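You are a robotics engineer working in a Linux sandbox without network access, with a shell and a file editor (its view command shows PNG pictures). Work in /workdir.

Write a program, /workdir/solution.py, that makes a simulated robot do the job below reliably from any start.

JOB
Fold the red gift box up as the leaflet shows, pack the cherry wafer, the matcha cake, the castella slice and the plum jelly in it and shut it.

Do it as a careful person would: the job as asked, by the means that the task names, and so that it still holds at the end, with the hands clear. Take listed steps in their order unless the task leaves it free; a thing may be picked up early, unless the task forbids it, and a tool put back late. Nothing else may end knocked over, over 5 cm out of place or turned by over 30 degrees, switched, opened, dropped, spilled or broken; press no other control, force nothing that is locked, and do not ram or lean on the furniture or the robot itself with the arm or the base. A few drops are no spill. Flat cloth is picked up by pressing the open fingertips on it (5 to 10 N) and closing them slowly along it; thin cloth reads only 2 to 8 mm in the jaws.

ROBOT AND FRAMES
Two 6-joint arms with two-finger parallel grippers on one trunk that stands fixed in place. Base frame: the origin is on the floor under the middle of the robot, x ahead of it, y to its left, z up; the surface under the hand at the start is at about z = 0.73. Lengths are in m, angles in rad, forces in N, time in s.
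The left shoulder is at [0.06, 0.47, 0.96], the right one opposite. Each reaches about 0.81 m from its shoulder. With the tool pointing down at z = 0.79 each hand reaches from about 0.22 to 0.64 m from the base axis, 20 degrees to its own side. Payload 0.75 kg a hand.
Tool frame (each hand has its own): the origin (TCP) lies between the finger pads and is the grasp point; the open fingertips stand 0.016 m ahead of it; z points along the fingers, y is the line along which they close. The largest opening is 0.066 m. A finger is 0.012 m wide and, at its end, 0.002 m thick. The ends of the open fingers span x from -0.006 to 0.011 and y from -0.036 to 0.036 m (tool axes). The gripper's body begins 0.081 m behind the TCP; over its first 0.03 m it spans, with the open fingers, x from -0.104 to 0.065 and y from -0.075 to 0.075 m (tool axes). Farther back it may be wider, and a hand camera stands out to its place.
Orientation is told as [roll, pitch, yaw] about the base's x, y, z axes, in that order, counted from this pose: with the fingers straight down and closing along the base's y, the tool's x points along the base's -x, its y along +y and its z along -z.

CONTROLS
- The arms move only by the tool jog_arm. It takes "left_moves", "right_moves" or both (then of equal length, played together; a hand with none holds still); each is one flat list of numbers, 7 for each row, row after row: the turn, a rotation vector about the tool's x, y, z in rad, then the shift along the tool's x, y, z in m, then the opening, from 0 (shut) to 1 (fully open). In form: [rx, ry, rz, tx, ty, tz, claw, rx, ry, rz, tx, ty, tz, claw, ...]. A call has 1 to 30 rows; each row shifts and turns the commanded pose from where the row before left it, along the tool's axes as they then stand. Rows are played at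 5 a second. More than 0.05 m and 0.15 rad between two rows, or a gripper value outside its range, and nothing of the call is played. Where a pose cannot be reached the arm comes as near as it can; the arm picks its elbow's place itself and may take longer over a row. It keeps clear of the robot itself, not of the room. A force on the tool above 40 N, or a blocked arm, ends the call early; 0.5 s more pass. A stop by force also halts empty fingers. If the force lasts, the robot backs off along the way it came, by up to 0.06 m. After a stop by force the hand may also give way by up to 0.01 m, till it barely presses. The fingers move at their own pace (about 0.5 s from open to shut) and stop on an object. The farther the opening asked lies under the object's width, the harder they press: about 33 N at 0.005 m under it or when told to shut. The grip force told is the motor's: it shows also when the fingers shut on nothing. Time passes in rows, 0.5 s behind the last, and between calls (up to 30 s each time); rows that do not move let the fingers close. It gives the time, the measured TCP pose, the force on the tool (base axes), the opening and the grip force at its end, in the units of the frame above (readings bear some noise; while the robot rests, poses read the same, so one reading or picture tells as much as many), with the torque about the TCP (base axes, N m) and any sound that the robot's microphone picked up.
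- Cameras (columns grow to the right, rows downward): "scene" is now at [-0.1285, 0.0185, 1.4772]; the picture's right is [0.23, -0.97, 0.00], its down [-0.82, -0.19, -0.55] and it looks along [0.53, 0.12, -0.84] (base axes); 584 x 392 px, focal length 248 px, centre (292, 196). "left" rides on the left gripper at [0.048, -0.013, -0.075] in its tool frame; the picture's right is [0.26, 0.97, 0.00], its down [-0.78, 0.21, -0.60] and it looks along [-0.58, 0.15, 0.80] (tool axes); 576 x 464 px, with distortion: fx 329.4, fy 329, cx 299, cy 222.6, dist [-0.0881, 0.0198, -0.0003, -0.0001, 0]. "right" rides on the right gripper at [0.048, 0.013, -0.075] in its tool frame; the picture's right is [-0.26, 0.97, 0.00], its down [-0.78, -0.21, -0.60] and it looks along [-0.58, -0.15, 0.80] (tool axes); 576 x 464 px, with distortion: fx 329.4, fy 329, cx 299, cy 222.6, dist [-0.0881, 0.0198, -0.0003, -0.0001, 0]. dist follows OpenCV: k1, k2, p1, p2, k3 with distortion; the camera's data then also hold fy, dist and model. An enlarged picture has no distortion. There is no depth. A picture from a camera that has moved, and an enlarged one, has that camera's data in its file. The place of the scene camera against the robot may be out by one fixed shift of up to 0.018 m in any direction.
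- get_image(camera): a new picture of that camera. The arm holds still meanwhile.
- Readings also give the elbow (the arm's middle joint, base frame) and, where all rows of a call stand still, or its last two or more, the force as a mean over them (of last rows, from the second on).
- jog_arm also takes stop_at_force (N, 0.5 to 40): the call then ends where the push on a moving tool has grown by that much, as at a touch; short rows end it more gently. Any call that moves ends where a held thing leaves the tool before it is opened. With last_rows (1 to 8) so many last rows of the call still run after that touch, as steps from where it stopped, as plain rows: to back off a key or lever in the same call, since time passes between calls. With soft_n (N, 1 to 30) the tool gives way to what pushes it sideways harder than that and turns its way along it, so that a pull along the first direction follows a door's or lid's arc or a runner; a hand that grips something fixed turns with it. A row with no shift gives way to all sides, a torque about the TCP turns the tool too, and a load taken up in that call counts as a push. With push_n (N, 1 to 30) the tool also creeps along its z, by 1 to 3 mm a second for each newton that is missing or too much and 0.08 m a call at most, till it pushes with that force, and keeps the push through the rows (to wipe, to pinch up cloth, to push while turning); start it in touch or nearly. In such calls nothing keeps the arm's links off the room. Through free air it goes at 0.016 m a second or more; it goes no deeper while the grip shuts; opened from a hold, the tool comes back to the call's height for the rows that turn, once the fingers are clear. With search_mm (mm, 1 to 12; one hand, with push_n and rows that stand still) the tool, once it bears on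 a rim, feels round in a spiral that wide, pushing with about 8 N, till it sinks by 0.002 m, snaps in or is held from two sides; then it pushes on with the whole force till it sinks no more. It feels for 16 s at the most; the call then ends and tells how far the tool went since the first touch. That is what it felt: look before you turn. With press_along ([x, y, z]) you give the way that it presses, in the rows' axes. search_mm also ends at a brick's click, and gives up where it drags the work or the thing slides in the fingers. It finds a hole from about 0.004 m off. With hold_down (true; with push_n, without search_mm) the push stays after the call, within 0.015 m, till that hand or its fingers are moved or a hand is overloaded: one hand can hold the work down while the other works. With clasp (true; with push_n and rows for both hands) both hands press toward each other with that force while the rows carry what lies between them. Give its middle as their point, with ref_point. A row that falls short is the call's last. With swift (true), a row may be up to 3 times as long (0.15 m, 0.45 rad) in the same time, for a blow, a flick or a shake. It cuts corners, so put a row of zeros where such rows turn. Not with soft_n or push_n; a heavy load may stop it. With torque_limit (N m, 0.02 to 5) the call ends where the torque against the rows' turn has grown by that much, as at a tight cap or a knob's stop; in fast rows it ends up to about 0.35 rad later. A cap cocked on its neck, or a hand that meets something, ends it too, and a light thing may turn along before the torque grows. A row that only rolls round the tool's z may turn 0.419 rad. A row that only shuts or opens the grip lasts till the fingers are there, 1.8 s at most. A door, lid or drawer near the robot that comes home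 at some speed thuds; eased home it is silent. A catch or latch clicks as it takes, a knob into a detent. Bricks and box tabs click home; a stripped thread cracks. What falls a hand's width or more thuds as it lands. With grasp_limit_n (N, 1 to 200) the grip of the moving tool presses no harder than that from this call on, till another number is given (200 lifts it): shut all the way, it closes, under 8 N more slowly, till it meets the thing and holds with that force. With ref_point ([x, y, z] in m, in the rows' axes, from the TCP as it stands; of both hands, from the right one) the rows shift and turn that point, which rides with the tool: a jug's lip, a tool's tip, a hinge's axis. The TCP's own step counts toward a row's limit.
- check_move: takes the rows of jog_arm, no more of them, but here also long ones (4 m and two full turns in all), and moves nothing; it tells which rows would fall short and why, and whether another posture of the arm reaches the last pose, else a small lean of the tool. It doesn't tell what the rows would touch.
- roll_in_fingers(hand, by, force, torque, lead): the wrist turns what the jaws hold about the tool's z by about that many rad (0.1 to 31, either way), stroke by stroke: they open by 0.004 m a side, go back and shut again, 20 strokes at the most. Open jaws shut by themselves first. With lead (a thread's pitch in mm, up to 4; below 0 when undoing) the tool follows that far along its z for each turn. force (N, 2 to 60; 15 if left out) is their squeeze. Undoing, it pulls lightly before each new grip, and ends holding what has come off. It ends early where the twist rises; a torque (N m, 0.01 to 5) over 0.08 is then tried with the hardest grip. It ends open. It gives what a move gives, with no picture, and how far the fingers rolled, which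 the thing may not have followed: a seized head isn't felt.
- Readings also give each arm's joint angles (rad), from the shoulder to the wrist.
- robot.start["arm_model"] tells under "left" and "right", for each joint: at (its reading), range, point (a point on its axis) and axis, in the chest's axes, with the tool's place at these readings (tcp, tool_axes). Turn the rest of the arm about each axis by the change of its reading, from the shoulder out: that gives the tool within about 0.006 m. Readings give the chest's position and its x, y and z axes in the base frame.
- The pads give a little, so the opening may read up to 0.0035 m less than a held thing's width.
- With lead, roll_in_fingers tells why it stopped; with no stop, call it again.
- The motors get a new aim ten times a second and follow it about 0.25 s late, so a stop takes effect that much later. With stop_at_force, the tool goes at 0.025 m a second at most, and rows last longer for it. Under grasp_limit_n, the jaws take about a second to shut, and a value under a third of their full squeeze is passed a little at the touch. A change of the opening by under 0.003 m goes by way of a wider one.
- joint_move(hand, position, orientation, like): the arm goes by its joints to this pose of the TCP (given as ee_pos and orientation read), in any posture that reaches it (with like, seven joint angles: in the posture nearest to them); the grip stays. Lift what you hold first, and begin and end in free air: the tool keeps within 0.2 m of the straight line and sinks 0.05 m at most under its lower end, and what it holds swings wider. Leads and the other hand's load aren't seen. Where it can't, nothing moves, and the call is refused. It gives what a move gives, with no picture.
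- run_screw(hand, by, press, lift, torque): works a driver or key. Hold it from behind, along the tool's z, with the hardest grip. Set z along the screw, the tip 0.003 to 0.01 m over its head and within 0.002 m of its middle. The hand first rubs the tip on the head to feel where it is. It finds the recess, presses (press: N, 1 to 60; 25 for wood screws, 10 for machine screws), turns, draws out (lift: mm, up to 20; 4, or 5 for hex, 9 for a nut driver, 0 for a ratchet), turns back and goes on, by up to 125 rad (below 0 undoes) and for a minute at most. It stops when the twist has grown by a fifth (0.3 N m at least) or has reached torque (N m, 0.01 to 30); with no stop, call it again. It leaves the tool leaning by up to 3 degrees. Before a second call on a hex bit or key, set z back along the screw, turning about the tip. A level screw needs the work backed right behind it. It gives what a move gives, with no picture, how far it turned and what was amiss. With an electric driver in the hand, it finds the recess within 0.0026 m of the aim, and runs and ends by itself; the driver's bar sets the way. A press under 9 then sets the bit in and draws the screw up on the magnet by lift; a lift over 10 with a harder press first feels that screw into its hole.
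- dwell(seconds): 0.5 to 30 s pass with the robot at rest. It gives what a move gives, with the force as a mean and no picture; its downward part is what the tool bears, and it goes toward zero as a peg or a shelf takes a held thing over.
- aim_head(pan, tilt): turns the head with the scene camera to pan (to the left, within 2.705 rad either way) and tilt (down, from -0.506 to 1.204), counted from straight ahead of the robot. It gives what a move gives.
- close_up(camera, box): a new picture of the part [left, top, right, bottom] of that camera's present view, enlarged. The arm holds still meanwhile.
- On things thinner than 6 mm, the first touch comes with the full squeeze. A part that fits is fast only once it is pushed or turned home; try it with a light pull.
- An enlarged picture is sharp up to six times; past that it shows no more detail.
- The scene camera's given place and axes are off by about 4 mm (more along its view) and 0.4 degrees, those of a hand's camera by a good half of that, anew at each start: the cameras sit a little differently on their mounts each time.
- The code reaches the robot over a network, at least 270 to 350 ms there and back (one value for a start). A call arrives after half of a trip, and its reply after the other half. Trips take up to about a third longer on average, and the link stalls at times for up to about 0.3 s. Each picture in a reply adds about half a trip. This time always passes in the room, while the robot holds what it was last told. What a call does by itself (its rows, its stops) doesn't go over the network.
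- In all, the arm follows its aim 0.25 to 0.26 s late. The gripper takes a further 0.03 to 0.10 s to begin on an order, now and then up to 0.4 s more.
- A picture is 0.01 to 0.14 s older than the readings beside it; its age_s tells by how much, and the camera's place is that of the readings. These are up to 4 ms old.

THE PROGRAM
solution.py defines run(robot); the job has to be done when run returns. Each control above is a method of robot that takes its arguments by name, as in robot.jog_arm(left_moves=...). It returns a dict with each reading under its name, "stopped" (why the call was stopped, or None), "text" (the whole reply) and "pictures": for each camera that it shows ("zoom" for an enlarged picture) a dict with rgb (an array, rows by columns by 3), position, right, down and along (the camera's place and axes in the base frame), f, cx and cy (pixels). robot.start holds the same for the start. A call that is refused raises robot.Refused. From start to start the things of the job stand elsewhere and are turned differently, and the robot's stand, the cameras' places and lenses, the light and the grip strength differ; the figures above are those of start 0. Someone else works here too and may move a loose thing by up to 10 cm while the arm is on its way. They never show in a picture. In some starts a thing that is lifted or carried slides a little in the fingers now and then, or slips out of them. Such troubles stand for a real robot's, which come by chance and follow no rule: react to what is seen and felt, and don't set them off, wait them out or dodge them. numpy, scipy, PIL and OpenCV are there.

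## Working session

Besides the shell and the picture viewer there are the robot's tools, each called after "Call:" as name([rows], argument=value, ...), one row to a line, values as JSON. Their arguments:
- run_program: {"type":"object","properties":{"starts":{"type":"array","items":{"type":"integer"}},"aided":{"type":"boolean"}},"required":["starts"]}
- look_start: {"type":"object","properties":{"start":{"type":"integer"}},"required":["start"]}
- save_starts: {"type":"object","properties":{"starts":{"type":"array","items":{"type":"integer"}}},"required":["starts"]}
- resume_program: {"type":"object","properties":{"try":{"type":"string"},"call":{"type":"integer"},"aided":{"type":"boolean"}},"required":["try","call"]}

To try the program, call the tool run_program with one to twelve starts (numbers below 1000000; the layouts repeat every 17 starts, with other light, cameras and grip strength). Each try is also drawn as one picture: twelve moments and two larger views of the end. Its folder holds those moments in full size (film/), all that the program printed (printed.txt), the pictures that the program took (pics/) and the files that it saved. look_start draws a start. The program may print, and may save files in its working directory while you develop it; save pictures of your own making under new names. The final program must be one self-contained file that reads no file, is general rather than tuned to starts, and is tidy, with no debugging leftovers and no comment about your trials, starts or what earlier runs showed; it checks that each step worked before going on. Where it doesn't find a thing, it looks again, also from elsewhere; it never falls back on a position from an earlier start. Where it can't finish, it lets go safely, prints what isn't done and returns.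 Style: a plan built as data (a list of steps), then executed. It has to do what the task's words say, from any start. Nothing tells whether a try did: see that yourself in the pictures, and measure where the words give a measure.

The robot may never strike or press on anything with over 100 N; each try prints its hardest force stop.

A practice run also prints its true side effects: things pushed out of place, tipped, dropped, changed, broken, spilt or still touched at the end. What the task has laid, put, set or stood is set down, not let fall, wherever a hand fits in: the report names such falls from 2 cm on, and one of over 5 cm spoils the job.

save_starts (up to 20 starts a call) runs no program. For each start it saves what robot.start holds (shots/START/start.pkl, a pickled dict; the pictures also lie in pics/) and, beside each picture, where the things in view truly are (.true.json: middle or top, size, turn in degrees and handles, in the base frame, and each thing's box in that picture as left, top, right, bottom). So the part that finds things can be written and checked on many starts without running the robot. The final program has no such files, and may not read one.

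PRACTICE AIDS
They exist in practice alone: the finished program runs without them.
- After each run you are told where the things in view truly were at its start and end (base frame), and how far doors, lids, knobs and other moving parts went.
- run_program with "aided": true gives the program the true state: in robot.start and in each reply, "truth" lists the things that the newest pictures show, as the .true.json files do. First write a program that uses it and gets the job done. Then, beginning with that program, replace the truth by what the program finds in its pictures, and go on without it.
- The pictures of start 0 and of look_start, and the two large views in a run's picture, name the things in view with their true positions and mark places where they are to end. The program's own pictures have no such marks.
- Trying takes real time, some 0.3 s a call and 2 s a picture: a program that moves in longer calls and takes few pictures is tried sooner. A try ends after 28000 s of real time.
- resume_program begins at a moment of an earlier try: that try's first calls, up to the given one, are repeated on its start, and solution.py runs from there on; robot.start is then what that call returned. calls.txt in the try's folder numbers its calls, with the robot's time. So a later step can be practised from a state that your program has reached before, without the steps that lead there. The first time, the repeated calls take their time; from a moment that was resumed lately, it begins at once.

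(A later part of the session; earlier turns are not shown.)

```bash
cd /workdir && cat src/c_vision.py src/d_calibrate.py src/e_robot.py
```

```text
from b_arm import *  # DEV
# ----------------------------------------------------------------- cameras

class View:
    """A picture with its camera."""

    def __init__(self, picture):
        self.rgb = np.asarray(picture["rgb"])
        self.place = np.array(picture["position"], float)
        self.rot = Rotation.from_matrix(np.stack([picture[k] for k in ("right", "down", "along")], 1)).as_matrix()
        self.focal = vec(picture["f"], picture.get("fy", picture["f"]))
        self.centre = vec(picture["cx"], picture["cy"])
        self.dist = np.array(picture.get("dist", np.zeros(5)), float)
        self.told = (self.place, self.rot)
        self.size = vec(self.rgb.shape[1], self.rgb.shape[0])
        self.hidden = np.zeros(self.rgb.shape[:2], bool)
        rgb = cv2.GaussianBlur(self.rgb.astype(np.float32), (0, 0), 0.7)
        self.red = rgb[..., 0] - rgb[..., 1:].max(2)
        self.smooth = rgb

    def project(self, points, pose=None):
        place, rot = pose or (self.place, self.rot)
        local = (np.asarray(points) - place) @ rot
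        flat = local[..., :2] / np.maximum(local[..., 2:], 1e-3)
        r2 = np.minimum((flat ** 2).sum(-1, keepdims=True), 3.0)
        return self.centre + self.focal * flat * (1 + self.dist[0] * r2 + self.dist[1] * r2 ** 2)

    def rays(self, pixels):
        bent = (np.asarray(pixels, float) - self.centre) / self.focal
        flat = bent
        for _ in range(8):
            r2 = (flat ** 2).sum(-1, keepdims=True)
            flat = bent / (1 + self.dist[0] * r2 + self.dist[1] * r2 ** 2)
        return np.concatenate([flat, np.ones_like(flat[..., :1])], -1) @ self.rot.T

    def on_level(self, pixels, z):
        rays = self.rays(pixels)
        return self.place + rays * (z - self.place[2]) / rays[..., 2:]

    def sample(self, image, pixels, outside=np.nan):
        return map_coordinates(image, [pixels[..., 1] - 0.5, pixels[..., 0] - 0.5], order=1, cval=outside)

    def shows(self, pixels):
        inside = ((pixels > 2) & (pixels < self.size - 2)).all(-1)
        at = np.clip(pixels, 0, self.size - 1).astype(int)
        return inside & ~self.hidden[at[..., 1], at[..., 0]]

    def card(self):
        """Mask of what has the card's red."""
        r, g, b = np.moveaxis(self.smooth, 2, 0)
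        return (self.red > np.maximum(0.27 * r, 11)) & (g - b < 0.3 * (r - b))


def nudged(pose, change):
    return pose[0] + change[:3], turn(change[3:]) @ pose[1]


def find_edges(view, pixels, normals, reach):
    """Along each outward normal, where red ends: the pixel, and whether there is such an edge."""
    steps = np.arange(-reach - 2, reach + 2.1, 0.5)
    profile = view.sample(view.red, pixels[:, None] + steps[:, None] * normals[:, None])
    drop, steps = np.nan_to_num(profile[:, :-4] - profile[:, 4:]), steps[2:-2]
    best, each = np.argmax(drop * (1 - 0.3 * np.abs(steps) / reach), 1), np.arange(len(pixels))
    near = np.clip(best[:, None] + np.arange(-3, 4), 0, len(steps) - 1)
    weight = np.maximum(drop[each[:, None], near], 0) ** 2 + 1e-9
    found = pixels + normals * ((weight * steps[near]).sum(1) / weight.sum(1))[:, None]
    return found, (drop[each, best] > 22) & view.shows(found)


# --------------------------------------------------------------- the blank

# Half of the flat blank's outline and one of its slots, in mm: u across, v from the floor's middle to the lid.
OUTLINE = np.array([
    (70.8, 323.3), (82.4, 283.7), (87.9, 283.8), (88, 276.7), (127.3, 261.1), (127.3, 180.3), (118.7, 163.3),
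    (108.6, 148.7), (99.6, 140.4), (93.4, 137.4), (87.9, 136.7), (87.9, 130.8), (91.7, 130.8), (91.7, 81),
    (95.1, 79), (95.1, 134.1), (127.9, 134.1), (138, 113.9), (138, 79), (139.9, 79), (139.9, -79), (138, -79),
    (138, -118.5), (128.1, -138.6), (95.2, -138.6), (95.2, -79), (92.5, -81), (93.4, -130), (89.3, -130),
    (86.3, -183.2), (68, -183.2), (66, -186.3), (34, -186.3), (32, -183.2)]) * MM
SLOT = np.array([(32.1, -72.9), (68.9, -72.9), (68.9, -77.5), (32.1, -77.5)]) * MM
BLANK = np.vstack([OUTLINE, OUTLINE[::-1] * (-1, 1)])


def along_edges(rings, pitch=5 * MM):
    """Points along closed polygons, with the outward normal at each."""
    points, normals = [], []
    for ring in rings:
        for a, b in zip(ring, np.roll(ring, -1, 0)):
            n = int(np.linalg.norm(b - a) / pitch + 0.1)
            d = unit(b - a)
            points += [a + (b - a) * (k + 0.5) / n for k in range(n)]
            normals += [(-d[1], d[0])] * n
    return np.array(points), np.array(normals)


RIM, RIM_OUT = along_edges([BLANK, SLOT[::-1], SLOT * (-1, 1)])


def laid(place, flat, z=TABLE + CARD):
    """Points of the flat blank lying at place = (x, y, yaw)."""
    c, s = np.cos(place[2]), np.sin(place[2])
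    return np.stack([place[0] + c * flat[..., 0] - s * flat[..., 1],
                     place[1] + s * flat[..., 0] + c * flat[..., 1], z + 0 * flat[..., 0]], -1)


def match_blank(view, pose, place, reach):
    """Match the blank's rim to edges in the picture: the rim points, their pixels, normals, and the count in view."""
    pixels = view.project(laid(place, RIM), pose)
    tangent = view.project(laid(place, RIM + RIM_OUT[:, ::-1] * (MM, -MM)), pose) - pixels
    outward = view.project(laid(place, RIM + RIM_OUT * MM), pose) - pixels
    normals = tangent[:, ::-1] * (-1, 1) / (np.linalg.norm(tangent, axis=1, keepdims=True) + 1e-9)
    normals *= np.sign((normals * outward).sum(1, keepdims=True))
    found, good = find_edges(view, pixels, normals, reach)
    rays = laid(place, RIM) - pose[0]
    ahead = rays @ pose[1][:, 2] > 0.6 * np.linalg.norm(rays, axis=1)
    good &= ahead
    return RIM[good], found[good], normals[good], (view.shows(pixels) & ahead).sum()


def fit_blank(view, model, x, spread, reaches):
    """Fit x, for which model(x) gives the camera's pose and the blank's place, to the blank's rim.

    Gives x, its information matrix, the number of rim points that agree, and their share of those in view."""
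    first = np.array(x, float)
    for reach in reaches:
        rim, found, normals, seen = match_blank(view, *model(x), reach)
        if len(rim) < 12:
            return first, np.zeros((len(first),) * 2), 0, 0.0

        def gaps(x):
            pose, place = model(x)
            return ((view.project(laid(place, rim), pose) - found) * normals).sum(1)

        for _ in range(3):
            weight = 1 / np.hypot(max(0.4, reach / 5), gaps(x))
            x, info = solve(lambda x: np.r_[weight * gaps(x), (x - first) / spread], x, 1e-5, 1)
    agree = (np.abs(gaps(x)) < 1.0).sum()
    return x, info, agree, agree / max(seen, 1)


def rough_blank(view):
    """Place of the flat blank, from the overlap of its shape with the red on the table."""
    cell = 4 * MM
    xs, ys = np.arange(0.05, 0.95, cell), np.arange(-0.65, 0.65, cell)
    grid = np.stack([*np.meshgrid(xs, ys), np.full((len(ys), len(xs)), TABLE + CARD)], -1)
    red = view.sample(view.card().astype(np.float32), view.project(grid), 0.0)
    half, best = 85, (0.0, None)
    red = cv2.copyMakeBorder(red, half, half, half, half, cv2.BORDER_CONSTANT)
    for yaw in np.radians(np.arange(0, 360, 3)):
        shape = np.zeros((2 * half + 1,) * 2, np.float32)
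        cv2.fillPoly(shape, [np.round(laid((0, 0, yaw), BLANK)[:, :2] / cell + half).astype(np.int32)], 1.0)
        shape = (2 * shape - cv2.dilate(shape, np.ones((9, 9)))) / shape.sum()
        _, score, _, at = cv2.minMaxLoc(cv2.matchTemplate(red, shape, cv2.TM_CCORR))
        if score > best[0]:
            best = (score, vec(xs[at[0]], ys[at[1]], yaw))
    return best[1] if best[0] > 0.6 else None


# --------------------------------------------------------------- the table

class Room:
    """What is free on the table, from a scene picture and the outlines of the card that lies there."""

    CELL = 5 * MM
    CORNER = vec(0.1, -0.75)
    LOW = 0.03                      # height of the trays with the sweets on them

    def __init__(self, view, outlines):
        xs, ys = (low + self.CELL * np.arange(n) for low, n in zip(self.CORNER, (160, 300)))
        x, y = np.meshgrid(xs, ys, indexing="ij")
        pixels = view.project(np.stack([x, y, np.full(x.shape, TABLE)], -1))
        rgb = np.stack([view.sample(view.smooth[..., k], pixels, 0.0) for k in range(3)], -1)
        card = np.zeros(x.shape, np.uint8)
        for outline in outlines:
            for covered in (outline, view.on_level(view.project(outline), TABLE)):
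                cv2.fillPoly(card, [np.round((covered[:, :2] - self.CORNER) / self.CELL).astype(np.int32)[:, ::-1]], 1)
        card |= cv2.dilate(card, np.ones((7, 7))) & (view.sample(view.card().astype(np.float32), pixels, 0.0) > 0.5)
        card = cv2.dilate(card, np.ones((5, 5))) > 0
        middle = (np.abs(x - 0.47) < 0.13) & (np.abs(y) < 0.3) & ~card
        light = rgb.sum(-1)
        hue = (rgb[..., 1] - rgb[..., ::2].mean(-1)) / (light + 1)
        bare = np.abs(hue / np.median(hue[middle]) - 1) < 0.5
        bare &= (light > 0.5 * np.median(light[middle])) & (light < 1.35 * np.median(light[middle]))
        rows = (bare | card)[:, np.abs(ys) < 0.25].mean(1) > 0.6
        self.front = xs[np.argmax(rows & np.roll(rows, -8))]
        top = (bare & (rgb[..., 1] > 1.08 * rgb[..., 0]) & (x > self.front)).astype(np.uint8)
        top = cv2.morphologyEx(top, cv2.MORPH_OPEN, np.ones((7, 7)))
        self.outline = cv2.convexHull(np.float32(np.argwhere(top | card) * self.CELL + self.CORNER))
        things = cv2.morphologyEx((~bare & ~card & (x > self.front + 0.01)).astype(np.uint8), cv2.MORPH_OPEN,
                                  np.ones((3, 3)))
        self.to_any, self.to_tall = (self.CELL * cv2.distanceTransform(1 - mask, cv2.DIST_L2, 5)
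                                     for mask in (things, things * (x > 0.62)))

    def gap(self, points, radius=0.0):
        """How far balls at these points stay from the things on the table."""
        cells = np.clip((points[..., :2] - self.CORNER) / self.CELL + 0.5, 0, np.subtract(self.to_any.shape, 1))
        at = tuple(np.moveaxis(cells.astype(int), -1, 0))
        over = np.maximum(points[..., 2] - TABLE - self.LOW, 0)
        return np.minimum(np.hypot(self.to_any[at], over), self.to_tall[at]) - radius


# -------------------------------------------------------------- the sweets

# Width and length (mm); hues (degrees) and saturations of the wrapper; the side of the box that it goes to, and its u.
Sweet = namedtuple("Sweet", "width length hues saturations hand u")
# How well the pictures show a sweet (1 at best), its middle, and the axes of its width, length and thickness.
Find = namedtuple("Find", "score middle rot")
SWEETS = {
    "cherry wafer": Sweet(52, 52, (-60, 12), (0.0, 0.48), "left", -35),
    "matcha cake": Sweet(40, 60, (72, 122), (0.3, 1.0), "right", -35),
    "castella slice": Sweet(38, 62, (38, 70), (0.12, 1.0), "left", 36),
    "plum jelly": Sweet(46, 46, (245, 302), (0.15, 1.0), "right", 36),
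}
THICK = 19 * MM                         # of each sweet
LYING = TABLE + 4 * MM + THICK / 2      # height of a sweet's middle on a tray
CUBE = np.array(list(product((-0.5, 0.5), repeat=3)))


def sweet_corners(name, middle, rot):
    return middle + CUBE * (SWEETS[name].width * MM, SWEETS[name].length * MM, THICK) @ rot.T


def sweet_mask(view, name):
    """Mask of what has a sweet's colour; a pale one may look white in bright light."""
    hue, saturation, light = np.moveaxis(cv2.cvtColor(view.smooth / 255, cv2.COLOR_RGB2HSV), 2, 0)
    (first, last), (pale, deep) = SWEETS[name].hues, SWEETS[name].saturations
    mask = ((hue - first) % 360 < last - first) & (saturation > pale) & (saturation < deep)
    mask &= light > np.where(saturation > 0.28, 0.24, 0.7)
    return mask | (pale == 0) & (saturation < 0.1) & (light > 0.9)


def from_above(view, name, xs, ys, z):
    """A sweet's mask on a level grid."""
    x, y = np.meshgrid(xs, ys)
    pixels = view.project(np.stack([x, y, np.full(x.shape, z)], -1))
    return view.sample(sweet_mask(view, name).astype(np.float32), pixels, 0.0)


def sweet_guesses(view, name, table):
    """Points within the table's outline where a picture shows a blob of a sweet's colour and size."""
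    xs, ys = np.arange(0.18, 0.74, 4 * MM), np.arange(-0.74, 0.74, 4 * MM)
    seen = from_above(view, name, xs, ys, LYING + THICK / 2)
    blob = cv2.GaussianBlur(seen, (0, 0), 3) - 1.5 * cv2.blur(seen, (29, 29))
    peaks = np.argwhere((blob >= cv2.dilate(blob, np.ones((15, 15)))) & (blob > 0.15))
    points = [vec(xs[column], ys[row], LYING) for row, column in sorted(peaks, key=lambda at: -blob[tuple(at)])]
    return [p for p in points if p[0] < 0.63 and cv2.pointPolygonTest(table, tuple(p[:2]), True) > 0.02][:3]


def spot_sweet(view, name, near):
    """A sweet that lies flat at the height of a point and within 45 mm of it, as one picture shows it."""
    offsets, top = np.arange(-100, 101) * MM, near + THICK / 2 * UP
    seen = cv2.morphologyEx(from_above(view, name, top[0] + offsets, top[1] + offsets, top[2]), cv2.MORPH_CLOSE,
                            np.ones((7, 7)))

    def match(rot):
        corners = view.on_level(view.project(sweet_corners(name, near, rot)), top[2]) - top
        hull = cv2.convexHull(np.round((corners[:, :2] / MM + 55) * 16).astype(np.int32))
        shape = cv2.fillConvexPoly(np.zeros((111, 111), np.float32), hull, 1.0, 8, 4)
        shape = (2 * shape - cv2.dilate(shape, np.ones((17, 17)))) / shape.sum()
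        _, score, _, at = cv2.minMaxLoc(cv2.matchTemplate(seen, shape, cv2.TM_CCORR))
        return Find(score, near + (vec(*at, 0) - (45, 45, 0)) * MM, rot)

    rough = best_find(map(match, turns(UP, np.radians(np.arange(0, 180, 6)))))
    return best_find(map(match, turns(UP, np.radians(np.arange(-4, 5))) @ rough.rot))


def fit_sweet(views, name, near):
    """A sweet close to a point, however it lies, from its outline in pictures taken from several sides."""
    shots, sights = [], []
    for view in views:
        close = np.zeros(view.hidden.shape, np.uint8)
        cv2.fillConvexPoly(close, cv2.convexHull(view.project(near + 0.11 * CUBE).astype(np.int32)), 1)
        seen = cv2.morphologyEx(close * sweet_mask(view, name), cv2.MORPH_OPEN, np.ones((3, 3)))
        seen = cv2.morphologyEx(seen, cv2.MORPH_CLOSE, np.ones((15, 15)))
        if seen.sum() > 300:
            shots.append((view, np.where(seen, 1, 2 * view.hidden)[::2, ::2].astype(np.uint8), seen.sum() / 4))
            sights.append(np.cross(np.eye(3), unit(view.rays(np.argwhere(seen).mean(0)[::-1]))))
    if len(shots) < 2:
        return best_find([])

    def cost(x):
        corners, overlap = sweet_corners(name, x[:3], turn(x[3:])), 0.0
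        for view, kinds, area in shots:
            hull = cv2.convexHull(np.round((view.project(corners) - 0.5) * 8).astype(np.int32))
            shape = cv2.fillConvexPoly(np.zeros_like(kinds), hull, 1, 8, 4)
            missing, found, _ = cv2.calcHist([kinds], [0], shape, [3], [0, 3]).ravel()
            overlap += found / (area + missing) / len(shots)
        return 10 * max(TABLE - corners[:, 2].min(), 0) - overlap

    lines = np.concatenate([sight @ shot[0].place for sight, shot in zip(sights, shots)])
    middle = np.linalg.lstsq(np.vstack(sights), lines, rcond=None)[0]
    tilts = [vec(a, 0, 0) for a in range(0, 180, 30)] + [vec(0, a, 0) for a in (45, 90, 135)]
    starts = [np.r_[middle, turn_of(turn(np.radians(yaw) * UP) @ turn(np.radians(tilt)))]
              for yaw, tilt in product(range(0, 180, 20), tilts)]
    steps = np.diag([MM] * 3 + [0.03] * 3)
    x = min((descend(cost, x, steps, (4, 4, 2, 2, 1, 1)) for x in sorted(starts, key=cost)[:6]), key=cost)
    return Find(-cost(x), x[:3], turn(x[3:]))


def best_find(finds):
    return max(finds, key=lambda find: find.score, default=Find(0.0, None, None))
from c_vision import *  # DEV
# ------------------------------------------------------------- calibration

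# Outline of an open finger's end as the hand's camera sees it (tool axes, mm, the +y finger).
FINGER_EDGES = np.array([[(12.4, 42.6, -4), (8.5, 35.2, 16)],
                         [(8.5, 33.0, 16), (-1.2, 33.0, 16)],
                         [(-1.2, 33.0, 16), (-10.9, 36.0, -4)]]) * MM
ERROR_SPREAD = np.r_[[0.012] * 3, [0.04] * 3, [0.008] * 3, [0.002] * 3, [0.003] * 3, [0.006] * 2]
# Views of the blank for calibration: lean away from the shoulder, lean sideways, roll (degrees), aim in x and y.
LOOKS = [(0, 0, 0, 0.0, 0.06), (0, -15, 65, -0.02, 0.10), (15, 30, 60, 0.02, 0.03), (20, 35, -30, 0.04, 0.06),
         (-10, 10, -80, -0.02, 0.12), (5, -30, -100, -0.04, 0.10), (15, -35, -20, -0.04, 0.02)]


def finger_mask(view, arm):
    """Where the open fingers hide a hand camera's picture."""
    hull = np.array([(10, 32, 18), (-4, 32, 18), (-26, 38, -60), (10, 37, 18), (30, 60, -48), (-26, 60, -60)]) * MM
    tcp, rot = arm.chain(arm.q)[:2]
    mask = np.zeros(view.rgb.shape[:2], np.uint8)
    for s in (1, -1):
        pixels = view.project(tcp + hull * (1, s, 1) @ rot.T, view.told)
        cv2.fillConvexPoly(mask, cv2.convexHull(np.clip(pixels, -3000, 3000).astype(np.int32)), 1)
    return cv2.dilate(mask, np.ones((17, 17))) > 0


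def hand_camera(arm, q, told, error=None):
    """True pose of a hand's camera, from the pose told with its picture."""
    error = arm.error if error is None else error
    tcp, rot = arm.chain(q)[:2]
    true_tcp, true_rot = arm.true_tool(q, error)
    return (true_tcp + true_rot @ (rot.T @ (told[0] - tcp) + error[9:12]),
            true_rot @ turn(error[12:15]) @ rot.T @ told[1])


def finger_residual(arm, shots):
    """A function of the arm's errors: how far the fingers' ends lie from where the pictures show them."""
    q, view = shots[0]["q"], shots[0]["view"]
    bright = np.percentile([s["view"].smooth.max(2) for s in shots], 75, axis=0)
    along = np.linspace(0.2, 0.8, 5)[:, None]
    ends = np.array([edge * (1, s, 1) for s in (1, -1) for edge in FINGER_EDGES])
    points = np.concatenate([a + along * (b - a) for a, b in ends])
    heading = np.repeat([unit(b - a) for a, b in ends], len(along), 0)

    def pixels(error, points=points):
        tcp, rot = arm.true_tool(q, error)
        return view.project(tcp + points @ rot.T, hand_camera(arm, q, view.told, error))

    first = pixels(np.zeros(17))
    normals = (pixels(np.zeros(17), points + MM * heading) - first)[:, ::-1] * (-1, 1)
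    normals /= np.linalg.norm(normals, axis=1, keepdims=True)
    normals *= np.repeat((1, -1), len(points) // 2)[:, None]
    steps = np.arange(-20, 20.1, 0.5)
    profile = view.sample(bright, first[:, None] + steps[:, None] * normals[:, None], 0.0)
    rise = profile[:, 4:] - profile[:, :-4]
    good = rise.max(1) > 25
    found = first + normals * steps[2:-2][rise.argmax(1)][:, None]
    return lambda error: ((pixels(error) - found) * normals).sum(1) * good / 3.0


def pose_residual(shot, pose, place):
    """How badly a camera's pose and the blank's place agree with what a picture showed, in spreads."""
    spin = turn(UP * (shot["place"][2] - place[2]))
    position = spin @ (pose[0] - vec(place[0], place[1], 0)) + vec(*shot["place"][:2], 0)
    return shot["weight"] @ np.r_[position - shot["pose"][0], turn_of(spin @ pose[1] @ shot["pose"][1].T)]


def measure_pose(view, pose, place, search):
    """Pose of a camera against the blank, with its weight; None if the picture doesn't tell."""
    tries = [np.zeros(6)]
    if search:
        tries += [np.r_[0, 0, 0, pose[1] @ vec(a, b, 0)] for a, b in 0.07 * vec((1, 0), (-1, 0), (0, 1), (0, -1))]
    best = None
    for x in tries:
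        fit = fit_blank(view, lambda x: (nudged(pose, x), place), x, np.repeat((0.03, 0.12), 3),
                        (40, 28, 18, 10, 5, 3, 3) if search else (14, 8, 4, 3))
        if best is None or fit[2] > best[2]:
            best = fit
        if best[3] > 0.85:
            break
    x, info, agree, share = best
    if agree < 50 or share < 0.6:
        return None
    doubt = 2.0 * np.linalg.inv(info) + np.diag(np.repeat((0.4 * MM, 0.001), 3) ** 2)
    return dict(view=view, pose=nudged(pose, x), place=place, share=share,
                weight=np.linalg.cholesky(np.linalg.inv(doubt)).T)


def leaning(arm, p, out, sideways=0.0, roll=0.0):
    """Tool axes at p: leaning away from the shoulder and towards the robot's front, then rolled (degrees)."""
    away = unit((p - arm.shoulder) * (1, 1, 0))
    across = np.cross(UP, away)
    z = unit(away * np.tan(np.radians(out)) + arm.side * across * np.tan(np.radians(sideways)) - UP)
    return axes(z, across) @ turn(UP * np.radians(-arm.side * roll))
from d_calibrate import *  # DEV
# ------------------------------------------------------ looking and moving

GAZES = ((0.0, 0.93), (0.0, 0.8), (0.3, 0.93), (-0.3, 0.93))       # pan and tilt of the head


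class Bench:
    """The robot at its table: calibrated hands and cameras."""

    def __init__(self, robot):
        self.robot = robot
        self.hands = Hands(robot)
        self.scene_error = np.zeros(6)
        self.scene = None
        for name in HANDS:
            self.hands[name].read_camera(*View(robot.start["pictures"][name]).told)

    def picture(self, camera):
        reply = self.hands.listen(self.robot.get_image(camera=camera))
        view = View(reply["pictures"][camera])
        if camera == "scene":
            view.place, view.rot = nudged(view.told, self.scene_error)
            self.scene = view
        else:
            arm = self.hands[camera]
            arm.read_camera(*view.told)
            view.place, view.rot = hand_camera(arm, arm.q, view.told)
            view.hidden = finger_mask(view, arm)
        return view

    def close_up(self, points, margin=8):
        """An enlarged scene picture that shows these points."""
        pixels = self.scene.project(points)
        low, high = pixels.min(0) - margin, pixels.max(0) + margin
        size = self.scene.size * np.clip(((high - low) / self.scene.size).max(), 1 / 6, 1)
        corner = np.clip((low + high - size) / 2, 0, self.scene.size - size)
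        reply = self.robot.close_up(camera="scene", box=[int(a) for a in (*corner, *(corner + size))])
        view = View(self.hands.listen(reply)["pictures"]["zoom"])
        view.place, view.rot = nudged(view.told, self.scene_error)
        return view

    def rest_way(self, name):
        arm = self.hands[name]
        p = vec(0.30, 0.43 * arm.side, 0.96)
        return Way(p, DOWNWARD, JAW, speed=0.24)

    def park(self, names=HANDS):
        paths = {}
        for name in names:
            way = self.hands[name].way
            lifted = way.but(p=vec(*way.p[:2], max(way.p[2], 0.88)), force=np.zeros(3), speed=0.2)
            paths[name] = [lifted, self.rest_way(name)]
        self.hands.move(paths)

    def find_blank(self):
        """The flat blank's place, with the enlarged picture that showed it and the camera's pose against it."""
        for pan, tilt in GAZES:
            self.robot.aim_head(pan=pan, tilt=tilt)
            place = rough_blank(self.picture("scene"))
            if place is None:
                continue
            view = self.close_up(laid(place, BLANK))
            place = fit_blank(view, lambda x: ((view.place, view.rot), x), place, vec(0.05, 0.05, 0.2),
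                              (20, 12, 8, 5))[0]
            shot = measure_pose(view, (view.place, view.rot), place, False)
            if shot:
                return shot
        raise Trouble("the flat box is not to be seen")

    def look_round(self, name, place):
        """Pictures of the blank from one hand in many postures; its errors are fitted as they come."""
        arm, shots = self.hands[name], []
        middle = laid(place, vec(0, 0.06))
        for out, sideways, roll, dx, dy in LOOKS:
            aim = middle + vec(dx, arm.side * dy, 0)
            rot = leaning(arm, aim, out, sideways, roll)
            p = aim - rot @ vec(-0.055, 0, 0.12)
            way = Way(vec(p[0], p[1], max(p[2], 0.84)), rot, JAW, speed=0.2)
            while np.linalg.norm(way.p - 0.21 * rot[:, 2] - arm.shoulder) > 0.56:
                way = way.but(0.02 * unit((arm.shoulder - way.p) * (1, 1, 0)))
            self.hands.move({name: [way, way]})
            view = self.picture(name)
            shot = measure_pose(view, (view.place, view.rot), place, True)
            if shot:
                shots.append(dict(shot, q=arm.q))
                arm.error = solve(lambda e: self.arm_residual(arm, shots, e, place), arm.error, 1e-5, 2)[0]
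        return shots

    @staticmethod
    def arm_residual(arm, shots, error, place):
        return np.concatenate([pose_residual(s, hand_camera(arm, s["q"], s["view"].told, error), place)
                               for s in shots] + [error / ERROR_SPREAD])

    def calibrate(self):
        """Fit the errors of both arms and all cameras, using the flat blank as the target; gives its place."""
        self.scene_error = np.zeros(6)
        for name in HANDS:
            self.hands[name].error = np.zeros(17)
            self.hands.jump(name, self.rest_way(name))
        scene, shots = self.find_blank(), {}
        place, view = scene["place"], scene["view"]
        for name in HANDS:
            shots[name] = self.look_round(name, place)
            self.park([name])
        if np.abs((self.find_blank()["place"] - place) * (1, 1, 0.2)).max() > 1.5 * MM:
            raise Trouble("the box was moved while the hands looked at it")
        if min(map(len, shots.values())) < 4:
            raise Trouble("a hand's camera saw too little of the box")
        arms = [self.hands[name] for name in HANDS]
        fingers = [finger_residual(arm, shots[arm.name]) for arm in arms]

        def residual(x):
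            parts = [pose_residual(scene, nudged(view.told, x[3:9]), x[:3]), x[3:9] / np.repeat((0.012, 0.006), 3)]
            for arm, finger, error in zip(arms, fingers, x[9:].reshape(2, -1)):
                gaps = finger(error)
                parts += [self.arm_residual(arm, shots[arm.name], error, x[:3]), gaps / (1 + gaps ** 2) ** 0.25]
            return np.concatenate(parts)

        x = solve(residual, np.r_[place, self.scene_error, arms[0].error, arms[1].error], 1e-5, 5)[0]
        print('calib', np.round(x[:3], 4), 'scene', np.round(x[3:9] * 1e3, 1), 'chi', np.sum(residual(x) ** 2), len(residual(x)), 'shots', [len(a) for a in shots.values()])  # DEV
        self.scene_error = x[3:9]
        for arm, error in zip(arms, x[9:].reshape(2, -1)):
            arm.error = error
            arm.way = Way(*arm.tip(), arm.way.gap)
        return x[:3]
```

```bash
cd /workdir && cat src/f_box.py src/f_sight.py src/g_ways.py
```

```text
from e_robot import *  # DEV
# ----------------------------------------------------------------- the box

def both(half):
    """A symmetric outline from its half with positive u."""
    return half + [(-u, v) for u, v in half[::-1]]


# Each panel of the flat blank: its parent, a point of its crease, the way out from there, and its outline (mm).
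PANELS = {
    "floor": (None, (0, 0), (0, 0), both([(91.6, -81.7), (91.6, 81.6)])),
    "front wall": ("floor", (0, -81.7), (0, -1), both([(92.5, -81.7), (93.4, -130)])),
    "wall top": ("front wall", (0, -130), (0, -1), both([(89.3, -130), (88.9, -136.5)])),
    "inner wall": ("wall top", (0, -136.5), (0, -1), both([(88.9, -136.5), (86.3, -183.2)])),
    "back wall": ("floor", (0, 81.6), (0, 1), both([(91.7, 81.6), (91.7, 129.4)])),
    "lid": ("back wall", (0, 129.4), (0, 1), both([(87.9, 129.4), (87.9, 282.6)])),
    "flap": ("lid", (0, 282.6), (0, 1), both([(82.4, 282.6), (70.8, 323.3)])),
}
for _side, _s in (("near", -1), ("far", 1)):
    for _name, _parent, _point, _out, _outline in (
            ("side", "floor", (91.6, 0), (1, 0), [(91.6, -79), (139.9, -79), (139.9, 79), (91.6, 79)]),
            ("front ear", _side + " side", (91.6, -78.2), (0, -1),
             [(95.2, -78.2), (95.2, -138.6), (128.1, -138.6), (138, -118.5), (138, -78.2)]),
            ("back ear", _side + " side", (91.6, 78.2), (0, 1),
             [(95.1, 78.2), (95.1, 134.1), (127.9, 134.1), (138, 113.9), (138, 78.2)]),
            ("wing", "lid", (87, 220), (1, 0),
             [(87, 276.7), (127.3, 261.1), (127.3, 180.3), (118.7, 163.3), (108.6, 148.7), (99.6, 140.4),
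              (87, 136.7)])):
        PANELS[_side + " " + _name] = (_parent, (_s * _point[0], _point[1]), (_s * _out[0], _out[1]),
                                       [(_s * u, v) for u, v in _outline])


class Box:
    """The box as it lies: the floor's place and the angle of each crease (degrees).

    The lid lies to the robot's left (side 1) or right (side -1). Places are told as if it lay to the left, and u runs
    away from the robot, so that both cases read the same."""

    def __init__(self, side, place, angles=None):
        self.side, self.place = side, np.array(place, float)
        self.angles = dict.fromkeys(PANELS, 0.0) if angles is None else dict(angles)
        self.front_hand, self.lid_hand = HANDS[::-side]
        self.basis = turn(UP * place[2]) * vec(1, side, 1)[:, None]
        self.origin = vec(place[0], side * place[1], TABLE)
        self.frames = {"floor": (self.basis, self.origin + UP * CARD / 2)}

    def at(self, place):
        return Box(self.side, place, self.angles)

    def moved(self, shift):
        return self.at(self.place + shift * (1, self.side, 0))

    def bent(self, changes):
        return Box(self.side, self.place, {**self.angles, **changes})

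    def point(self, u, v, z=0.0):
        return self.origin + self.basis @ vec(u, v, z) * MM

    def tipped(self, way, v, angle):
        """A waypoint after turning about the line across the box at v; over 0 degrees the box's front end rises."""
        return way.turned(self.point(0, v), np.cross(self.basis[:, 2], self.basis[:, 1]) * np.radians(angle))

    def frame(self, name):
        """Rotation and shift that take a panel's flat points (m, from the card's middle plane) to the base frame."""
        if name not in self.frames:
            parent, point, out, _ = PANELS[name]
            rot, shift = self.frame(parent)
            pivot, step = vec(*point, 0) * MM, turn(vec(out[1], -out[0], 0) * np.radians(self.angles[name]))
            self.frames[name] = (rot @ step, shift + rot @ (pivot - step @ pivot))
        return self.frames[name]

    def pinch(self, name, at, heading, facing=1):
        """Shut jaws on a panel: their ends at a point of the flat blank, pointing along a heading in it."""
        rot, shift = self.frame(name)
        z, x = rot @ unit((*heading, 0)), facing * rot @ unit((heading[1], -heading[0], 0))
        return Way(rot @ vec(*at, 0) * MM + shift, np.stack([x, np.cross(z, x), z], 1), speed=0.08)

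    def rim(self, count=3):
        """So many points along each edge of each panel."""
        outlines = [self.outline(name) for name in PANELS]
        return np.concatenate([o + k / count * (np.roll(o, 1, 0) - o) for o in outlines for k in range(count)])

    def hides(self, view, point):
        """Mask of the panels that stand between a camera and a point."""
        mask = np.zeros(view.hidden.shape, np.uint8)
        for name in PANELS:
            outline, normal = self.outline(name), self.frame(name)[0][:, 2]
            ahead = ((outline - view.place) @ view.rot[:, 2]).min() > 0.02
            if ahead and ((view.place - outline[0]) @ normal) * ((point - outline[0]) @ normal) < 0:
                cv2.fillConvexPoly(mask, view.project(outline).astype(np.int32), 1)
        return mask > 0

    def outline(self, name):
        rot, shift = self.frame(name)
        return np.array(PANELS[name][3]) * MM @ rot[:, :2].T + shift
from f_box import *  # DEV
# --------------------------------------------- finding the part-folded box

UTMOST = 104                                    # degrees: no crease rests farther bent than this
SHADES = 24                                     # kinds of pixel: so many shades of red, then these three
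GREEN, CREAM, ELSE = SHADES, SHADES + 1, SHADES + 2
BARE, CUT = len(PANELS), len(PANELS) + 1        # parts of a drawing: each panel's face, then these two
SHADING = 0.5 * np.minimum(np.abs(np.subtract.outer(*[np.arange(SHADES)] * 2)) / 4, 1)
PLAIN = np.clip(np.arange(SHADES) / 6 - 0.6, 0.1, 1)    # the darkest reds may be the card's shadow on the table
MISMATCH = np.array([[0.0] * SHADES + [1.0, 1.4, 0.3]] * len(PANELS)
                    + [[*PLAIN, 0.0, 1.1, 0.3], [0.6] * SHADES + [1.0, 0.0, 0.25]])


def cut_edges(name):
    """Which edges of a panel's outline are cut, not creased."""
    outline = np.array(PANELS[name][3])
    middles = (outline + np.roll(outline, -1, 0)) / 2
    creases = [(point, out) for other, (parent, point, out, _) in PANELS.items() if parent and name in (other, parent)]
    return np.all([np.abs((middles - point) @ out) > 2 for point, out in creases], 0)


CUTS = [cut_edges(name) for name in PANELS]


def table_green(view):
    """Mask of what has the table's green."""
    tint = np.log((view.smooth[..., 1] + 8) / (view.smooth[..., 0] + 8))
    light = view.smooth[..., 1]
    bright = (light > 0.6 * np.percentile(light, 90)) & ~view.card()
    if not bright.any():
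        return bright
    return (tint > 0.45 * np.median(tint[bright])) & (light > 0.42 * np.median(light[bright]))


class Sight:
    """Fits a box to a picture by drawing it and counting the pixels that don't suit their part of the drawing."""

    def __init__(self, view):
        self.view = view
        green, yellow = table_green(view) & ~sweet_mask(view, "matcha cake"), view.smooth[..., :2].sum(2)
        cream = yellow > 1.06 * cv2.morphologyEx(yellow, cv2.MORPH_OPEN, np.ones((9, 9)))
        shade = np.clip(np.log(view.smooth[..., 0] / 255 + 1e-3) / 0.09 + SHADES, 0, SHADES - 1)
        self.kinds = np.select([view.card(), green, cream & (yellow > 0.55 * np.percentile(yellow, 90))],
                               [shade, GREEN, CREAM], ELSE).astype(np.uint8)

    def back_to_front(self, corners, normals):
        """An order of the panels in which none hides a later one."""
        heights = np.stack([(outline @ normals.T).T[:, [0] * (8 - len(outline)) + list(range(len(outline)))]
                            for outline in corners], 1)
        heights -= np.diagonal(heights[..., 0])[:, None, None]
        over = (heights.min(2) > -2.5 * MM) | (heights.max(2) < 2.5 * MM).T
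        waits, order = (over & ~over.T).astype(int), []
        for _ in corners:
            order.append(np.argmin(waits.sum(0)))
            waits[order[-1]] = 0
            waits[order[-1], order[-1]] = 99
        return order

    def draw(self, box):
        drawing = np.full(self.kinds.shape, BARE, np.uint8)
        corners = [box.outline(name) for name in PANELS]
        normals = np.array([box.frame(name)[0][:, 2] for name in PANELS])
        normals *= np.sign(((self.view.place - [outline[0] for outline in corners]) * normals).sum(1))[:, None]
        for k in self.back_to_front(corners, normals):
            slab = corners[k] + normals[k] * vec(1, -1)[:, None, None] * CARD / 2
            face, back = np.round((self.view.project(slab) - 0.5) * 16).astype(np.int32)
            cv2.fillConvexPoly(drawing, cv2.convexHull(np.vstack([face, back])), int(k), 8, 4)
            for a in np.flatnonzero(CUTS[k]) - len(face):
                cv2.fillConvexPoly(drawing, np.array([face[a], face[a + 1], back[a + 1], back[a]]), CUT, 8, 4)
            cv2.fillConvexPoly(drawing, face, int(k), 8, 4)
        return drawing

    def counts(self, box):
        return cv2.calcHist([self.draw(box), self.kinds], [0, 1], None, MISMATCH.shape,
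                            [0, MISMATCH.shape[0], 0, MISMATCH.shape[1]])

    def cost(self, box):
        counts = self.counts(box)
        return (counts * MISMATCH).sum() + (counts[:BARE, :SHADES] @ SHADING).min(1).sum()

    def misfit(self, box):
        """The share of the box's pixels that show the table, or card just beside it."""
        drawn = (self.draw(box) != BARE).astype(np.uint8)
        beside = cv2.dilate(drawn, np.ones((15, 15))) > drawn
        wrong = ((drawn > 0) & (self.kinds == GREEN)).sum() + (beside & (self.kinds > 6) & (self.kinds < SHADES)).sum()
        return wrong / drawn.sum() if drawn.any() else 1.0

    def search(self, box, spread):
        """The box shifted, and turned by up to so many degrees, to where its outline covers the red best."""
        def small(mask):
            return cv2.resize(mask.astype(np.float32), None, fx=0.5, fy=0.5, interpolation=cv2.INTER_AREA)

        red, middle, best = small(self.kinds < SHADES), box.point(0, 60), (0.0, box)
        red = cv2.copyMakeBorder(red, *[40] * 4, cv2.BORDER_CONSTANT)
        for angle in np.radians(np.arange(-spread, spread + 1, 4)):
            turned = box.at(box.place + (0, 0, angle))
            turned = turned.moved(middle - turned.point(0, 60))
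            shape = small(self.draw(turned) != BARE)
            shape = (2 * shape - cv2.dilate(shape, np.ones((7, 7)))) / max(shape.sum(), 1)
            x, y, w, h = cv2.boundingRect((shape != 0).astype(np.uint8))
            if w:
                _, score, _, at = cv2.minMaxLoc(cv2.matchTemplate(red, shape[y:y + h, x:x + w], cv2.TM_CCORR))
                if score > best[0]:
                    pixel = self.view.project(middle) + 2 * (vec(*at) - (x, y) - 40)
                    best = (score, turned.moved(self.view.on_level(pixel, TABLE) - middle))
        return best[1]

    def scan(self, box, names):
        """The box where it lies, with some creases at the angles that suit the picture best."""
        return min((box.bent(dict(zip(names, angles))) for angles in product(range(0, 91, 15), repeat=len(names))),
                   key=self.cost)

    def edge_shifts(self, box, other):
        """How far, in pixels, points on the cut edges move across these edges from one drawing to another."""
        shifts = []
        for name, cut in zip(PANELS, CUTS):
            ends, moved = (self.view.project(each.outline(name)) for each in (box, other))
            along, move = np.roll(ends, -1, 0) - ends, moved - ends
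            across = along[:, ::-1] * (1, -1) / np.sqrt(np.linalg.norm(along, axis=1, keepdims=True) + 1e-9)
            shifts += [((move + s * (np.roll(move, -1, 0) - move)) * across).sum(1)[cut] for s in (0.2, 0.8)]
        return np.concatenate(shifts)

    def fit(self, box, loose, scanned=()):
        """The box's place and the angles of the loose creases; the scanned ones may be at any angle."""
        first = np.r_[box.place, [box.angles[name] for name in loose]]
        trust = np.array([0.0] * 3 + [1.5 if name in scanned else 5.0 for name in loose])
        units = np.r_[MM, MM, 0.006, [2.0] * len(loose)]

        def made(x):
            return Box(box.side, x[:3], {**box.angles, **dict(zip(loose, x[3:]))})

        def cost(x):
            return self.cost(made(x)) + trust @ np.abs(x - first) + 1e3 * np.maximum(x[3:] - UTMOST, 0).sum()

        def coupled(x, count):
            """Steps of one of the first so many values each, which the others make up for as well as they can."""
            jac = np.stack([self.edge_shifts(made(x), made(x + step)) for step in np.diag(units)[:count]], 1)
            spread = np.linalg.inv(jac.T @ jac + np.diag(1 + 20 * trust[:count]))
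            return np.pad(spread / np.diag(spread)[:, None], ((0, 0), (0, len(x) - count))) * units

        def sweep(x, names, reach):
            for name in names:
                k, least = 3 + loose.index(name), -45 if "ear" in name.split() else 0
                angles = np.arange(max(x[k] - reach, least), min(x[k] + reach, UTMOST), 2)
                x = min([x] + [np.r_[x[:k], a, x[k + 1:]] for a in angles], key=cost)
            return x

        def refine(x, sizes):
            return descend(cost, x, [*coupled(x, len(x)), *np.diag(units)], sizes)

        sides = [name for name in ("near side", "far side") if name in loose and box.angles[name] > 10]
        x = descend(cost, first, [*coupled(first, 3), *np.diag(units)[:3]], (4, 2, 1))
        for _ in range(2):
            x = refine(sweep(sweep(x, scanned, 150), sides, 24), (2, 1))
        kick = np.r_[3 * MM * np.cos(x[2]), 3 * MM * np.sin(x[2]), np.zeros(len(x) - 2)]
        x = min([x] + [refine(sweep(x + s * kick, sides, 10), (1,)) for s in (1, -1) if sides], key=cost)
        return made(refine(x, (0.5,)))
from f_sight import *  # DEV
# ------------------------------------------------- the ways of the fingers

WIDTH = {"side": 48.3, "wing": 40.3, "flap": 40.7, "wall": 46.7}     # mm, from a panel's crease to its free edge
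STEM = {"front wall": 54.8, "back wall": 154.3}                     # mm by which further panels lengthen it
SPAN = 183.2                                                        # mm between the sides' creases
DEPTH = 18                                                          # mm of a panel that the jaws take
FORK = 62                                                           # mm between the fingers astride the lid's crease
SCOOP = 48                                                          # degrees at which the jaws take a lying panel


class Crease:
    """A crease that lies on the table, as one hand works on it.

    Places are in mm: inward from the crease, along it from the spot worked at, and up from the table."""

    def __init__(self, box, name, hand, spot=0.0, along=1, lean=30):
        _, point, out, _ = PANELS[name]
        run = np.abs(vec(out[1], out[0], 0))
        self.name, self.hand, self.lean = name, hand, lean
        self.origin = box.point(*(vec(*point, 0) + spot * run))
        self.basis = box.basis @ np.stack([-vec(*out, 0), along * run, UP], 1)
        self.width = WIDTH[name.split()[-1]]
        self.stem = STEM.get(name, 0.0)

    def axes(self, x, z):
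        x, z = self.basis @ x, self.basis @ z
        return np.stack([x, np.cross(z, x), z], 1)

    def upright(self, angle):
        """Tool axes in the plane of the panel when it stands at this angle."""
        out, along = vec(-cosd(angle), 0, sind(angle)), vec(0, 1, 0)
        return self.axes(-along * cosd(self.lean) - out * sind(self.lean),
                         along * sind(self.lean) - out * cosd(self.lean))

    def way(self, inward, up, rot, gap=0.0, finger=0, along=0.0, push=0.0, down=0.0, speed=0.06, x=TIP[0]):
        """A waypoint for the end of the outer finger (-1), the inner one (1) or their middle (0); gap in mm."""
        sense = finger * np.sign(rot[:, 1] @ self.basis[:, 0])
        return Way(self.origin + self.basis @ vec(inward, along, up) * MM, rot, gap * MM,
                   self.basis @ vec(push, 0, -down), speed, vec(x, sense * gap * MM / 2, TIP[2]))

    def heave(self, top, push=5.0):
        """The outer fingertip presses on a flat side's edge and swings the blank up about the other side's crease."""
        def way(out, up, angle=0.0, push=0.0, down=0.0, speed=0.03):
            x, radius = unit((0.12, -1, -0.05)), SPAN + self.width + out       # the corner that leads is the lower one
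            rot = self.axes(x, unit(np.cross(x, vec(-cosd(10 - angle / 2), 0, -sind(10 - angle / 2)))))
            return self.way(SPAN - radius * cosd(angle), up + radius * sind(angle), rot, 66, -1,
                            push=push * cosd(angle), down=down + push * sind(angle), speed=speed, x=8.5 * MM)

        return [way(6, 40, speed=0.2), way(6, 8, speed=0.1), way(6, 0), way(6, 0, down=3), way(0, 0, push=push, down=3),
                way(0, 0, push=push, down=1.5), way(0, 0, push=push), way(0, 1, 3, push, -1)] + [
                    way(0, 1, a, push, -1, 0.06) for a in np.linspace(10, top, 5)]

    def slip_under(self, angle=0.0, depth=9.0, low=8.0):
        """The open jaws come down before the edge of a panel that is off the table, and pass round it."""
        edge, rot = -self.stem - self.width * cosd(angle), self.upright(SCOOP)
        low += 5 * abs(rot[2, 0])               # the finger's lower corner is to clear the table
        return [self.way(edge - 20, 70, rot, 66, -1, speed=0.2), self.way(edge - 14, low + 5, rot, 66, -1, speed=0.1),
                self.way(edge + depth, low, rot, 66, -1, speed=0.04)]

    def scoop(self):
        """With the outer finger under its edge, the jaws shut on a flat panel and so bend it up."""
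        under = self.slip_under()[-1]
        return [under, under.but(gap=0.016), self.holding(25, 0).but(rot=under.rot, speed=0.02),
                self.holding(SCOOP, 20).but(speed=0.03)]

    def lift(self, angle):
        """The outer finger carries the edge of a bent panel up along its arc, and the jaws shut on it."""
        return [self.way(11 * cosd(SCOOP) - self.width * cosd(a), self.width * sind(a) - 11 * sind(SCOOP),
                         self.upright(SCOOP), gap, -1, speed=0.04)
                for a, gap in zip(np.linspace(angle + 5, SCOOP - 3, 4), (66, 50, 34, 18))
                ] + [self.holding(SCOOP).but(speed=0.03)]

    def holding(self, angle, stem=None, gap=0.0):
        """The jaws on the last panel, which stands at this angle; the panels before it at the angle `stem`."""
        stem, r = angle if stem is None else stem, self.width - DEPTH
        return self.way(-self.stem * cosd(stem) - r * cosd(angle), 1.5 + self.stem * sind(stem) + r * sind(angle),
                        self.upright(angle), gap, speed=0.08)

    def bend(self, start, end):
        return [self.holding(a) for a in np.linspace(start, end, int(abs(end - start) / 12) + 2)]

    def flatten(self, start, top):
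        """The open jaws come down astride a standing panel, and the outer finger lays it over."""
        def way(a, off=0.0, up=0.0, load=0.0):
            tool, r = np.clip(a, 70, 100), self.width - 11
            edge = max(tool - a, 0) / 20        # until the panel leans inward, the finger bears on its edge
            a -= 6 * min(edge, 1)
            return self.way(-r * cosd(a) - 1.5 * sind(a) - off, 1.5 + r * sind(a) - 1.5 * cosd(a) + up,
                            self.upright(tool), 40, -1, push=load * sind(a), down=-load * cosd(a), speed=0.05)

        return [way(start, 14, 30).but(speed=0.15), way(start, 14)] + [
            way(a, load=1.5) for a in np.linspace(start, top, int((top - start) / 12) + 2)]

    def angle_under(self, point, rot):
        """The angle of a panel on which the finger's end at this point presses."""
        inward, up = (self.basis.T @ (point - self.origin))[::2] / MM
        return np.degrees(np.arctan2(up - 3 - 5 * abs(rot[2, 0]), -inward))

    def roll(self, bent):
        """The inner finger rolls the inner wall over; towards the end the outer one backs the front wall.

        If the inner wall is bent already, the outer finger brings the front wall up instead."""
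        def way(front, top, inner, lean, gap):
            a = np.cumsum((front, top, inner))
            inward = -cosd(a) @ (48.3, 6.5, 32) - 1.5 * sind(a[2])
            up = 1.5 + sind(a) @ (48.3, 6.5, 32) - 1.5 * cosd(a[2])
            return self.way(inward, up, self.upright(90 - lean), gap, 1, speed=0.04)

        def backing(inward, up, lean, gap, speed=0.03):
            return self.way(inward, up, self.upright(90 - lean), gap, -1, speed=speed)

        if bent:
            ways = [backing(-65, 70, 40, 66, 0.2), backing(-45, 25, 40, 66, 0.1)] + [
                backing(*row) for row in ((-22, 27, 40, 66), (-4, 35, 35, 60), (-1.5, 34, 20, 52), (-1.5, 32, 8, 46))]
        else:
            ways = [backing(-85, 100, 45, 0, 0.2), backing(-75, 68, 45, 0, 0.1)] + [way(*row) for row in (
                (62, 0, 0, 45, 0), (76, 2, 2, 45, 0), (89, 8, 8, 45, 0), (90, 22, 18, 38, 20), (90, 40, 22, 28, 46),
                (90, 58, 24, 20, 52), (90, 72, 30, 12, 52), (90, 86, 32, 4, 46))]
        return ways + [backing(-1.5, 29, 0, 32), backing(-1.5, 29, 0, 24)]

    def work_down(self):
        """The jaws open and shut on their way down the doubled front wall."""
        return [self.way(-1.5, up, self.upright(90), gap, -1, speed=0.03)
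                for gap, up in ((33, 27), (33, 21), (18, 21), (25, 20), (25, 13))]

    def squeeze(self):
        """The jaws, low on the doubled front wall, rock it while they shut, so that its tabs pass over the floor."""
        return [self.way(-1.5, 10, self.upright(96), 26, -1, speed=0.03)] + [
            self.way(4, 10, self.upright(a), speed=0.03) for a in (96, 96, 96, 93, 90, 87, 84, 84, 87, 90, 90, 90, 90)]

    def on_lid(self, wall, lid, far, tool, gap=0.0, off=0.0, load=0.0, finger=-1):
        """The outer fingertip on the lid's outside, `far` mm from its crease, with both creases at these angles."""
        a, off = wall + lid, off + 1.5
        return self.way(-47.8 * cosd(wall) - far * cosd(a) - off * sind(a),
                        1.5 + 47.8 * sind(wall) + far * sind(a) - off * cosd(a), self.upright(tool), gap, finger,
                        push=load * sind(a), down=-load * cosd(a), speed=0.08)

    def raise_lid(self):
        """The open jaws pass round the flap and the lid's end, and the outer finger carries the lid up."""
        _, before, under = self.slip_under()
        rows = ((6, 4, 143, 48), (14, 8, 138, 48), (24, 12, 128, 48), (36, 15, 118, 48), (48, 16, 112, 52),
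                (60, 16, 110, 60), (72, 16, 110, 66), (82, 16, 110, 70), (90, 18, 110, 72))
        return [before.but(self.basis @ vec(-55, 0, 55) * MM), before, under] + [self.on_lid(*row, 66) for row in rows]

    def shut_lid(self, wall, lid):
        """The upper finger pushes the lid over; in the end the lower one backs the back wall."""
        rows = ((wall, lid, 66, 25, 30), (wall, lid, 66, 25, 0), (wall / 2 + 45, lid / 2 + 6, 63, 25, 0),
                (90, max(lid, 14), 60, 28, 0), (90, max(lid, 30), 58, 36, 0), (90, max(lid, 45), 56, 44, 0))
        return [self.on_lid(*row[:4], FORK, row[4], 0.0 if row[4] else 1.5, 1) for row in rows] + [self.astride(60)]

    def astride(self, lid, load=1.5):
        """One fingertip on the lid and one behind the back wall."""
        behind = np.array([-2.0, 40.0])
        along, out = vec(-cosd(90 + lid), sind(90 + lid)), vec(-sind(90 + lid), -cosd(90 + lid))
        start = vec(0, 49.3) + 1.5 * out - behind
        far = -start @ along + np.sqrt(FORK ** 2 - (start @ out) ** 2)
        return self.on_lid(90, lid, far, np.degrees(np.arctan2(*(start + far * along))), FORK, 0, load, 1)

    def on_flap(self, lid, flap, off=0.0, load=0.0):
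        """Shut jaws, coming from the front, on the outside of the flap."""
        a, b = 90 + lid, 90 + lid + flap
        off += 3.0
        return self.way(-153.2 * cosd(a) - 27 * cosd(b) - off * sind(b),
                        49.3 + 153.2 * sind(a) + 27 * sind(b) - off * cosd(b),
                        self.upright(142), push=load * sind(b), down=-load * cosd(b), speed=0.04)


def ear_ways(box, name, facing, start, end):
    """The jaws, from above on an ear, turn it from one angle to another."""
    _, (u, v), _, _ = PANELS[name]
    return [box.bent({name: a}).pinch(name, (np.sign(u) * 121, v + np.sign(v) * 42), (-u, 0), facing)
            for a in np.linspace(start, end, int(abs(end - start) / 15) + 2)]


def topping(box, u, across, back, facing, v=-76):
    """Shut fingertips on the doubled front wall, the hand leaning out across the box and back towards the lid."""
    z = -box.basis @ vec(np.sign(u) * np.tan(np.radians(across)), np.tan(np.radians(back)), 1)
    return [Way(box.point(u, v, 54), axes(z, facing * box.basis[:, 0]), speed=0.03)]


def pressing(box, u, v, lean, heading):
    """Fingertips on the card, leaning towards a heading (degrees from the box's u axis)."""
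    towards = box.basis @ vec(cosd(heading), sind(heading), 0)
    return [Way(box.point(u, v, 5), axes(towards * sind(lean) - UP * cosd(lean), np.cross(UP, towards)), 0.03,
                speed=0.03)]
```

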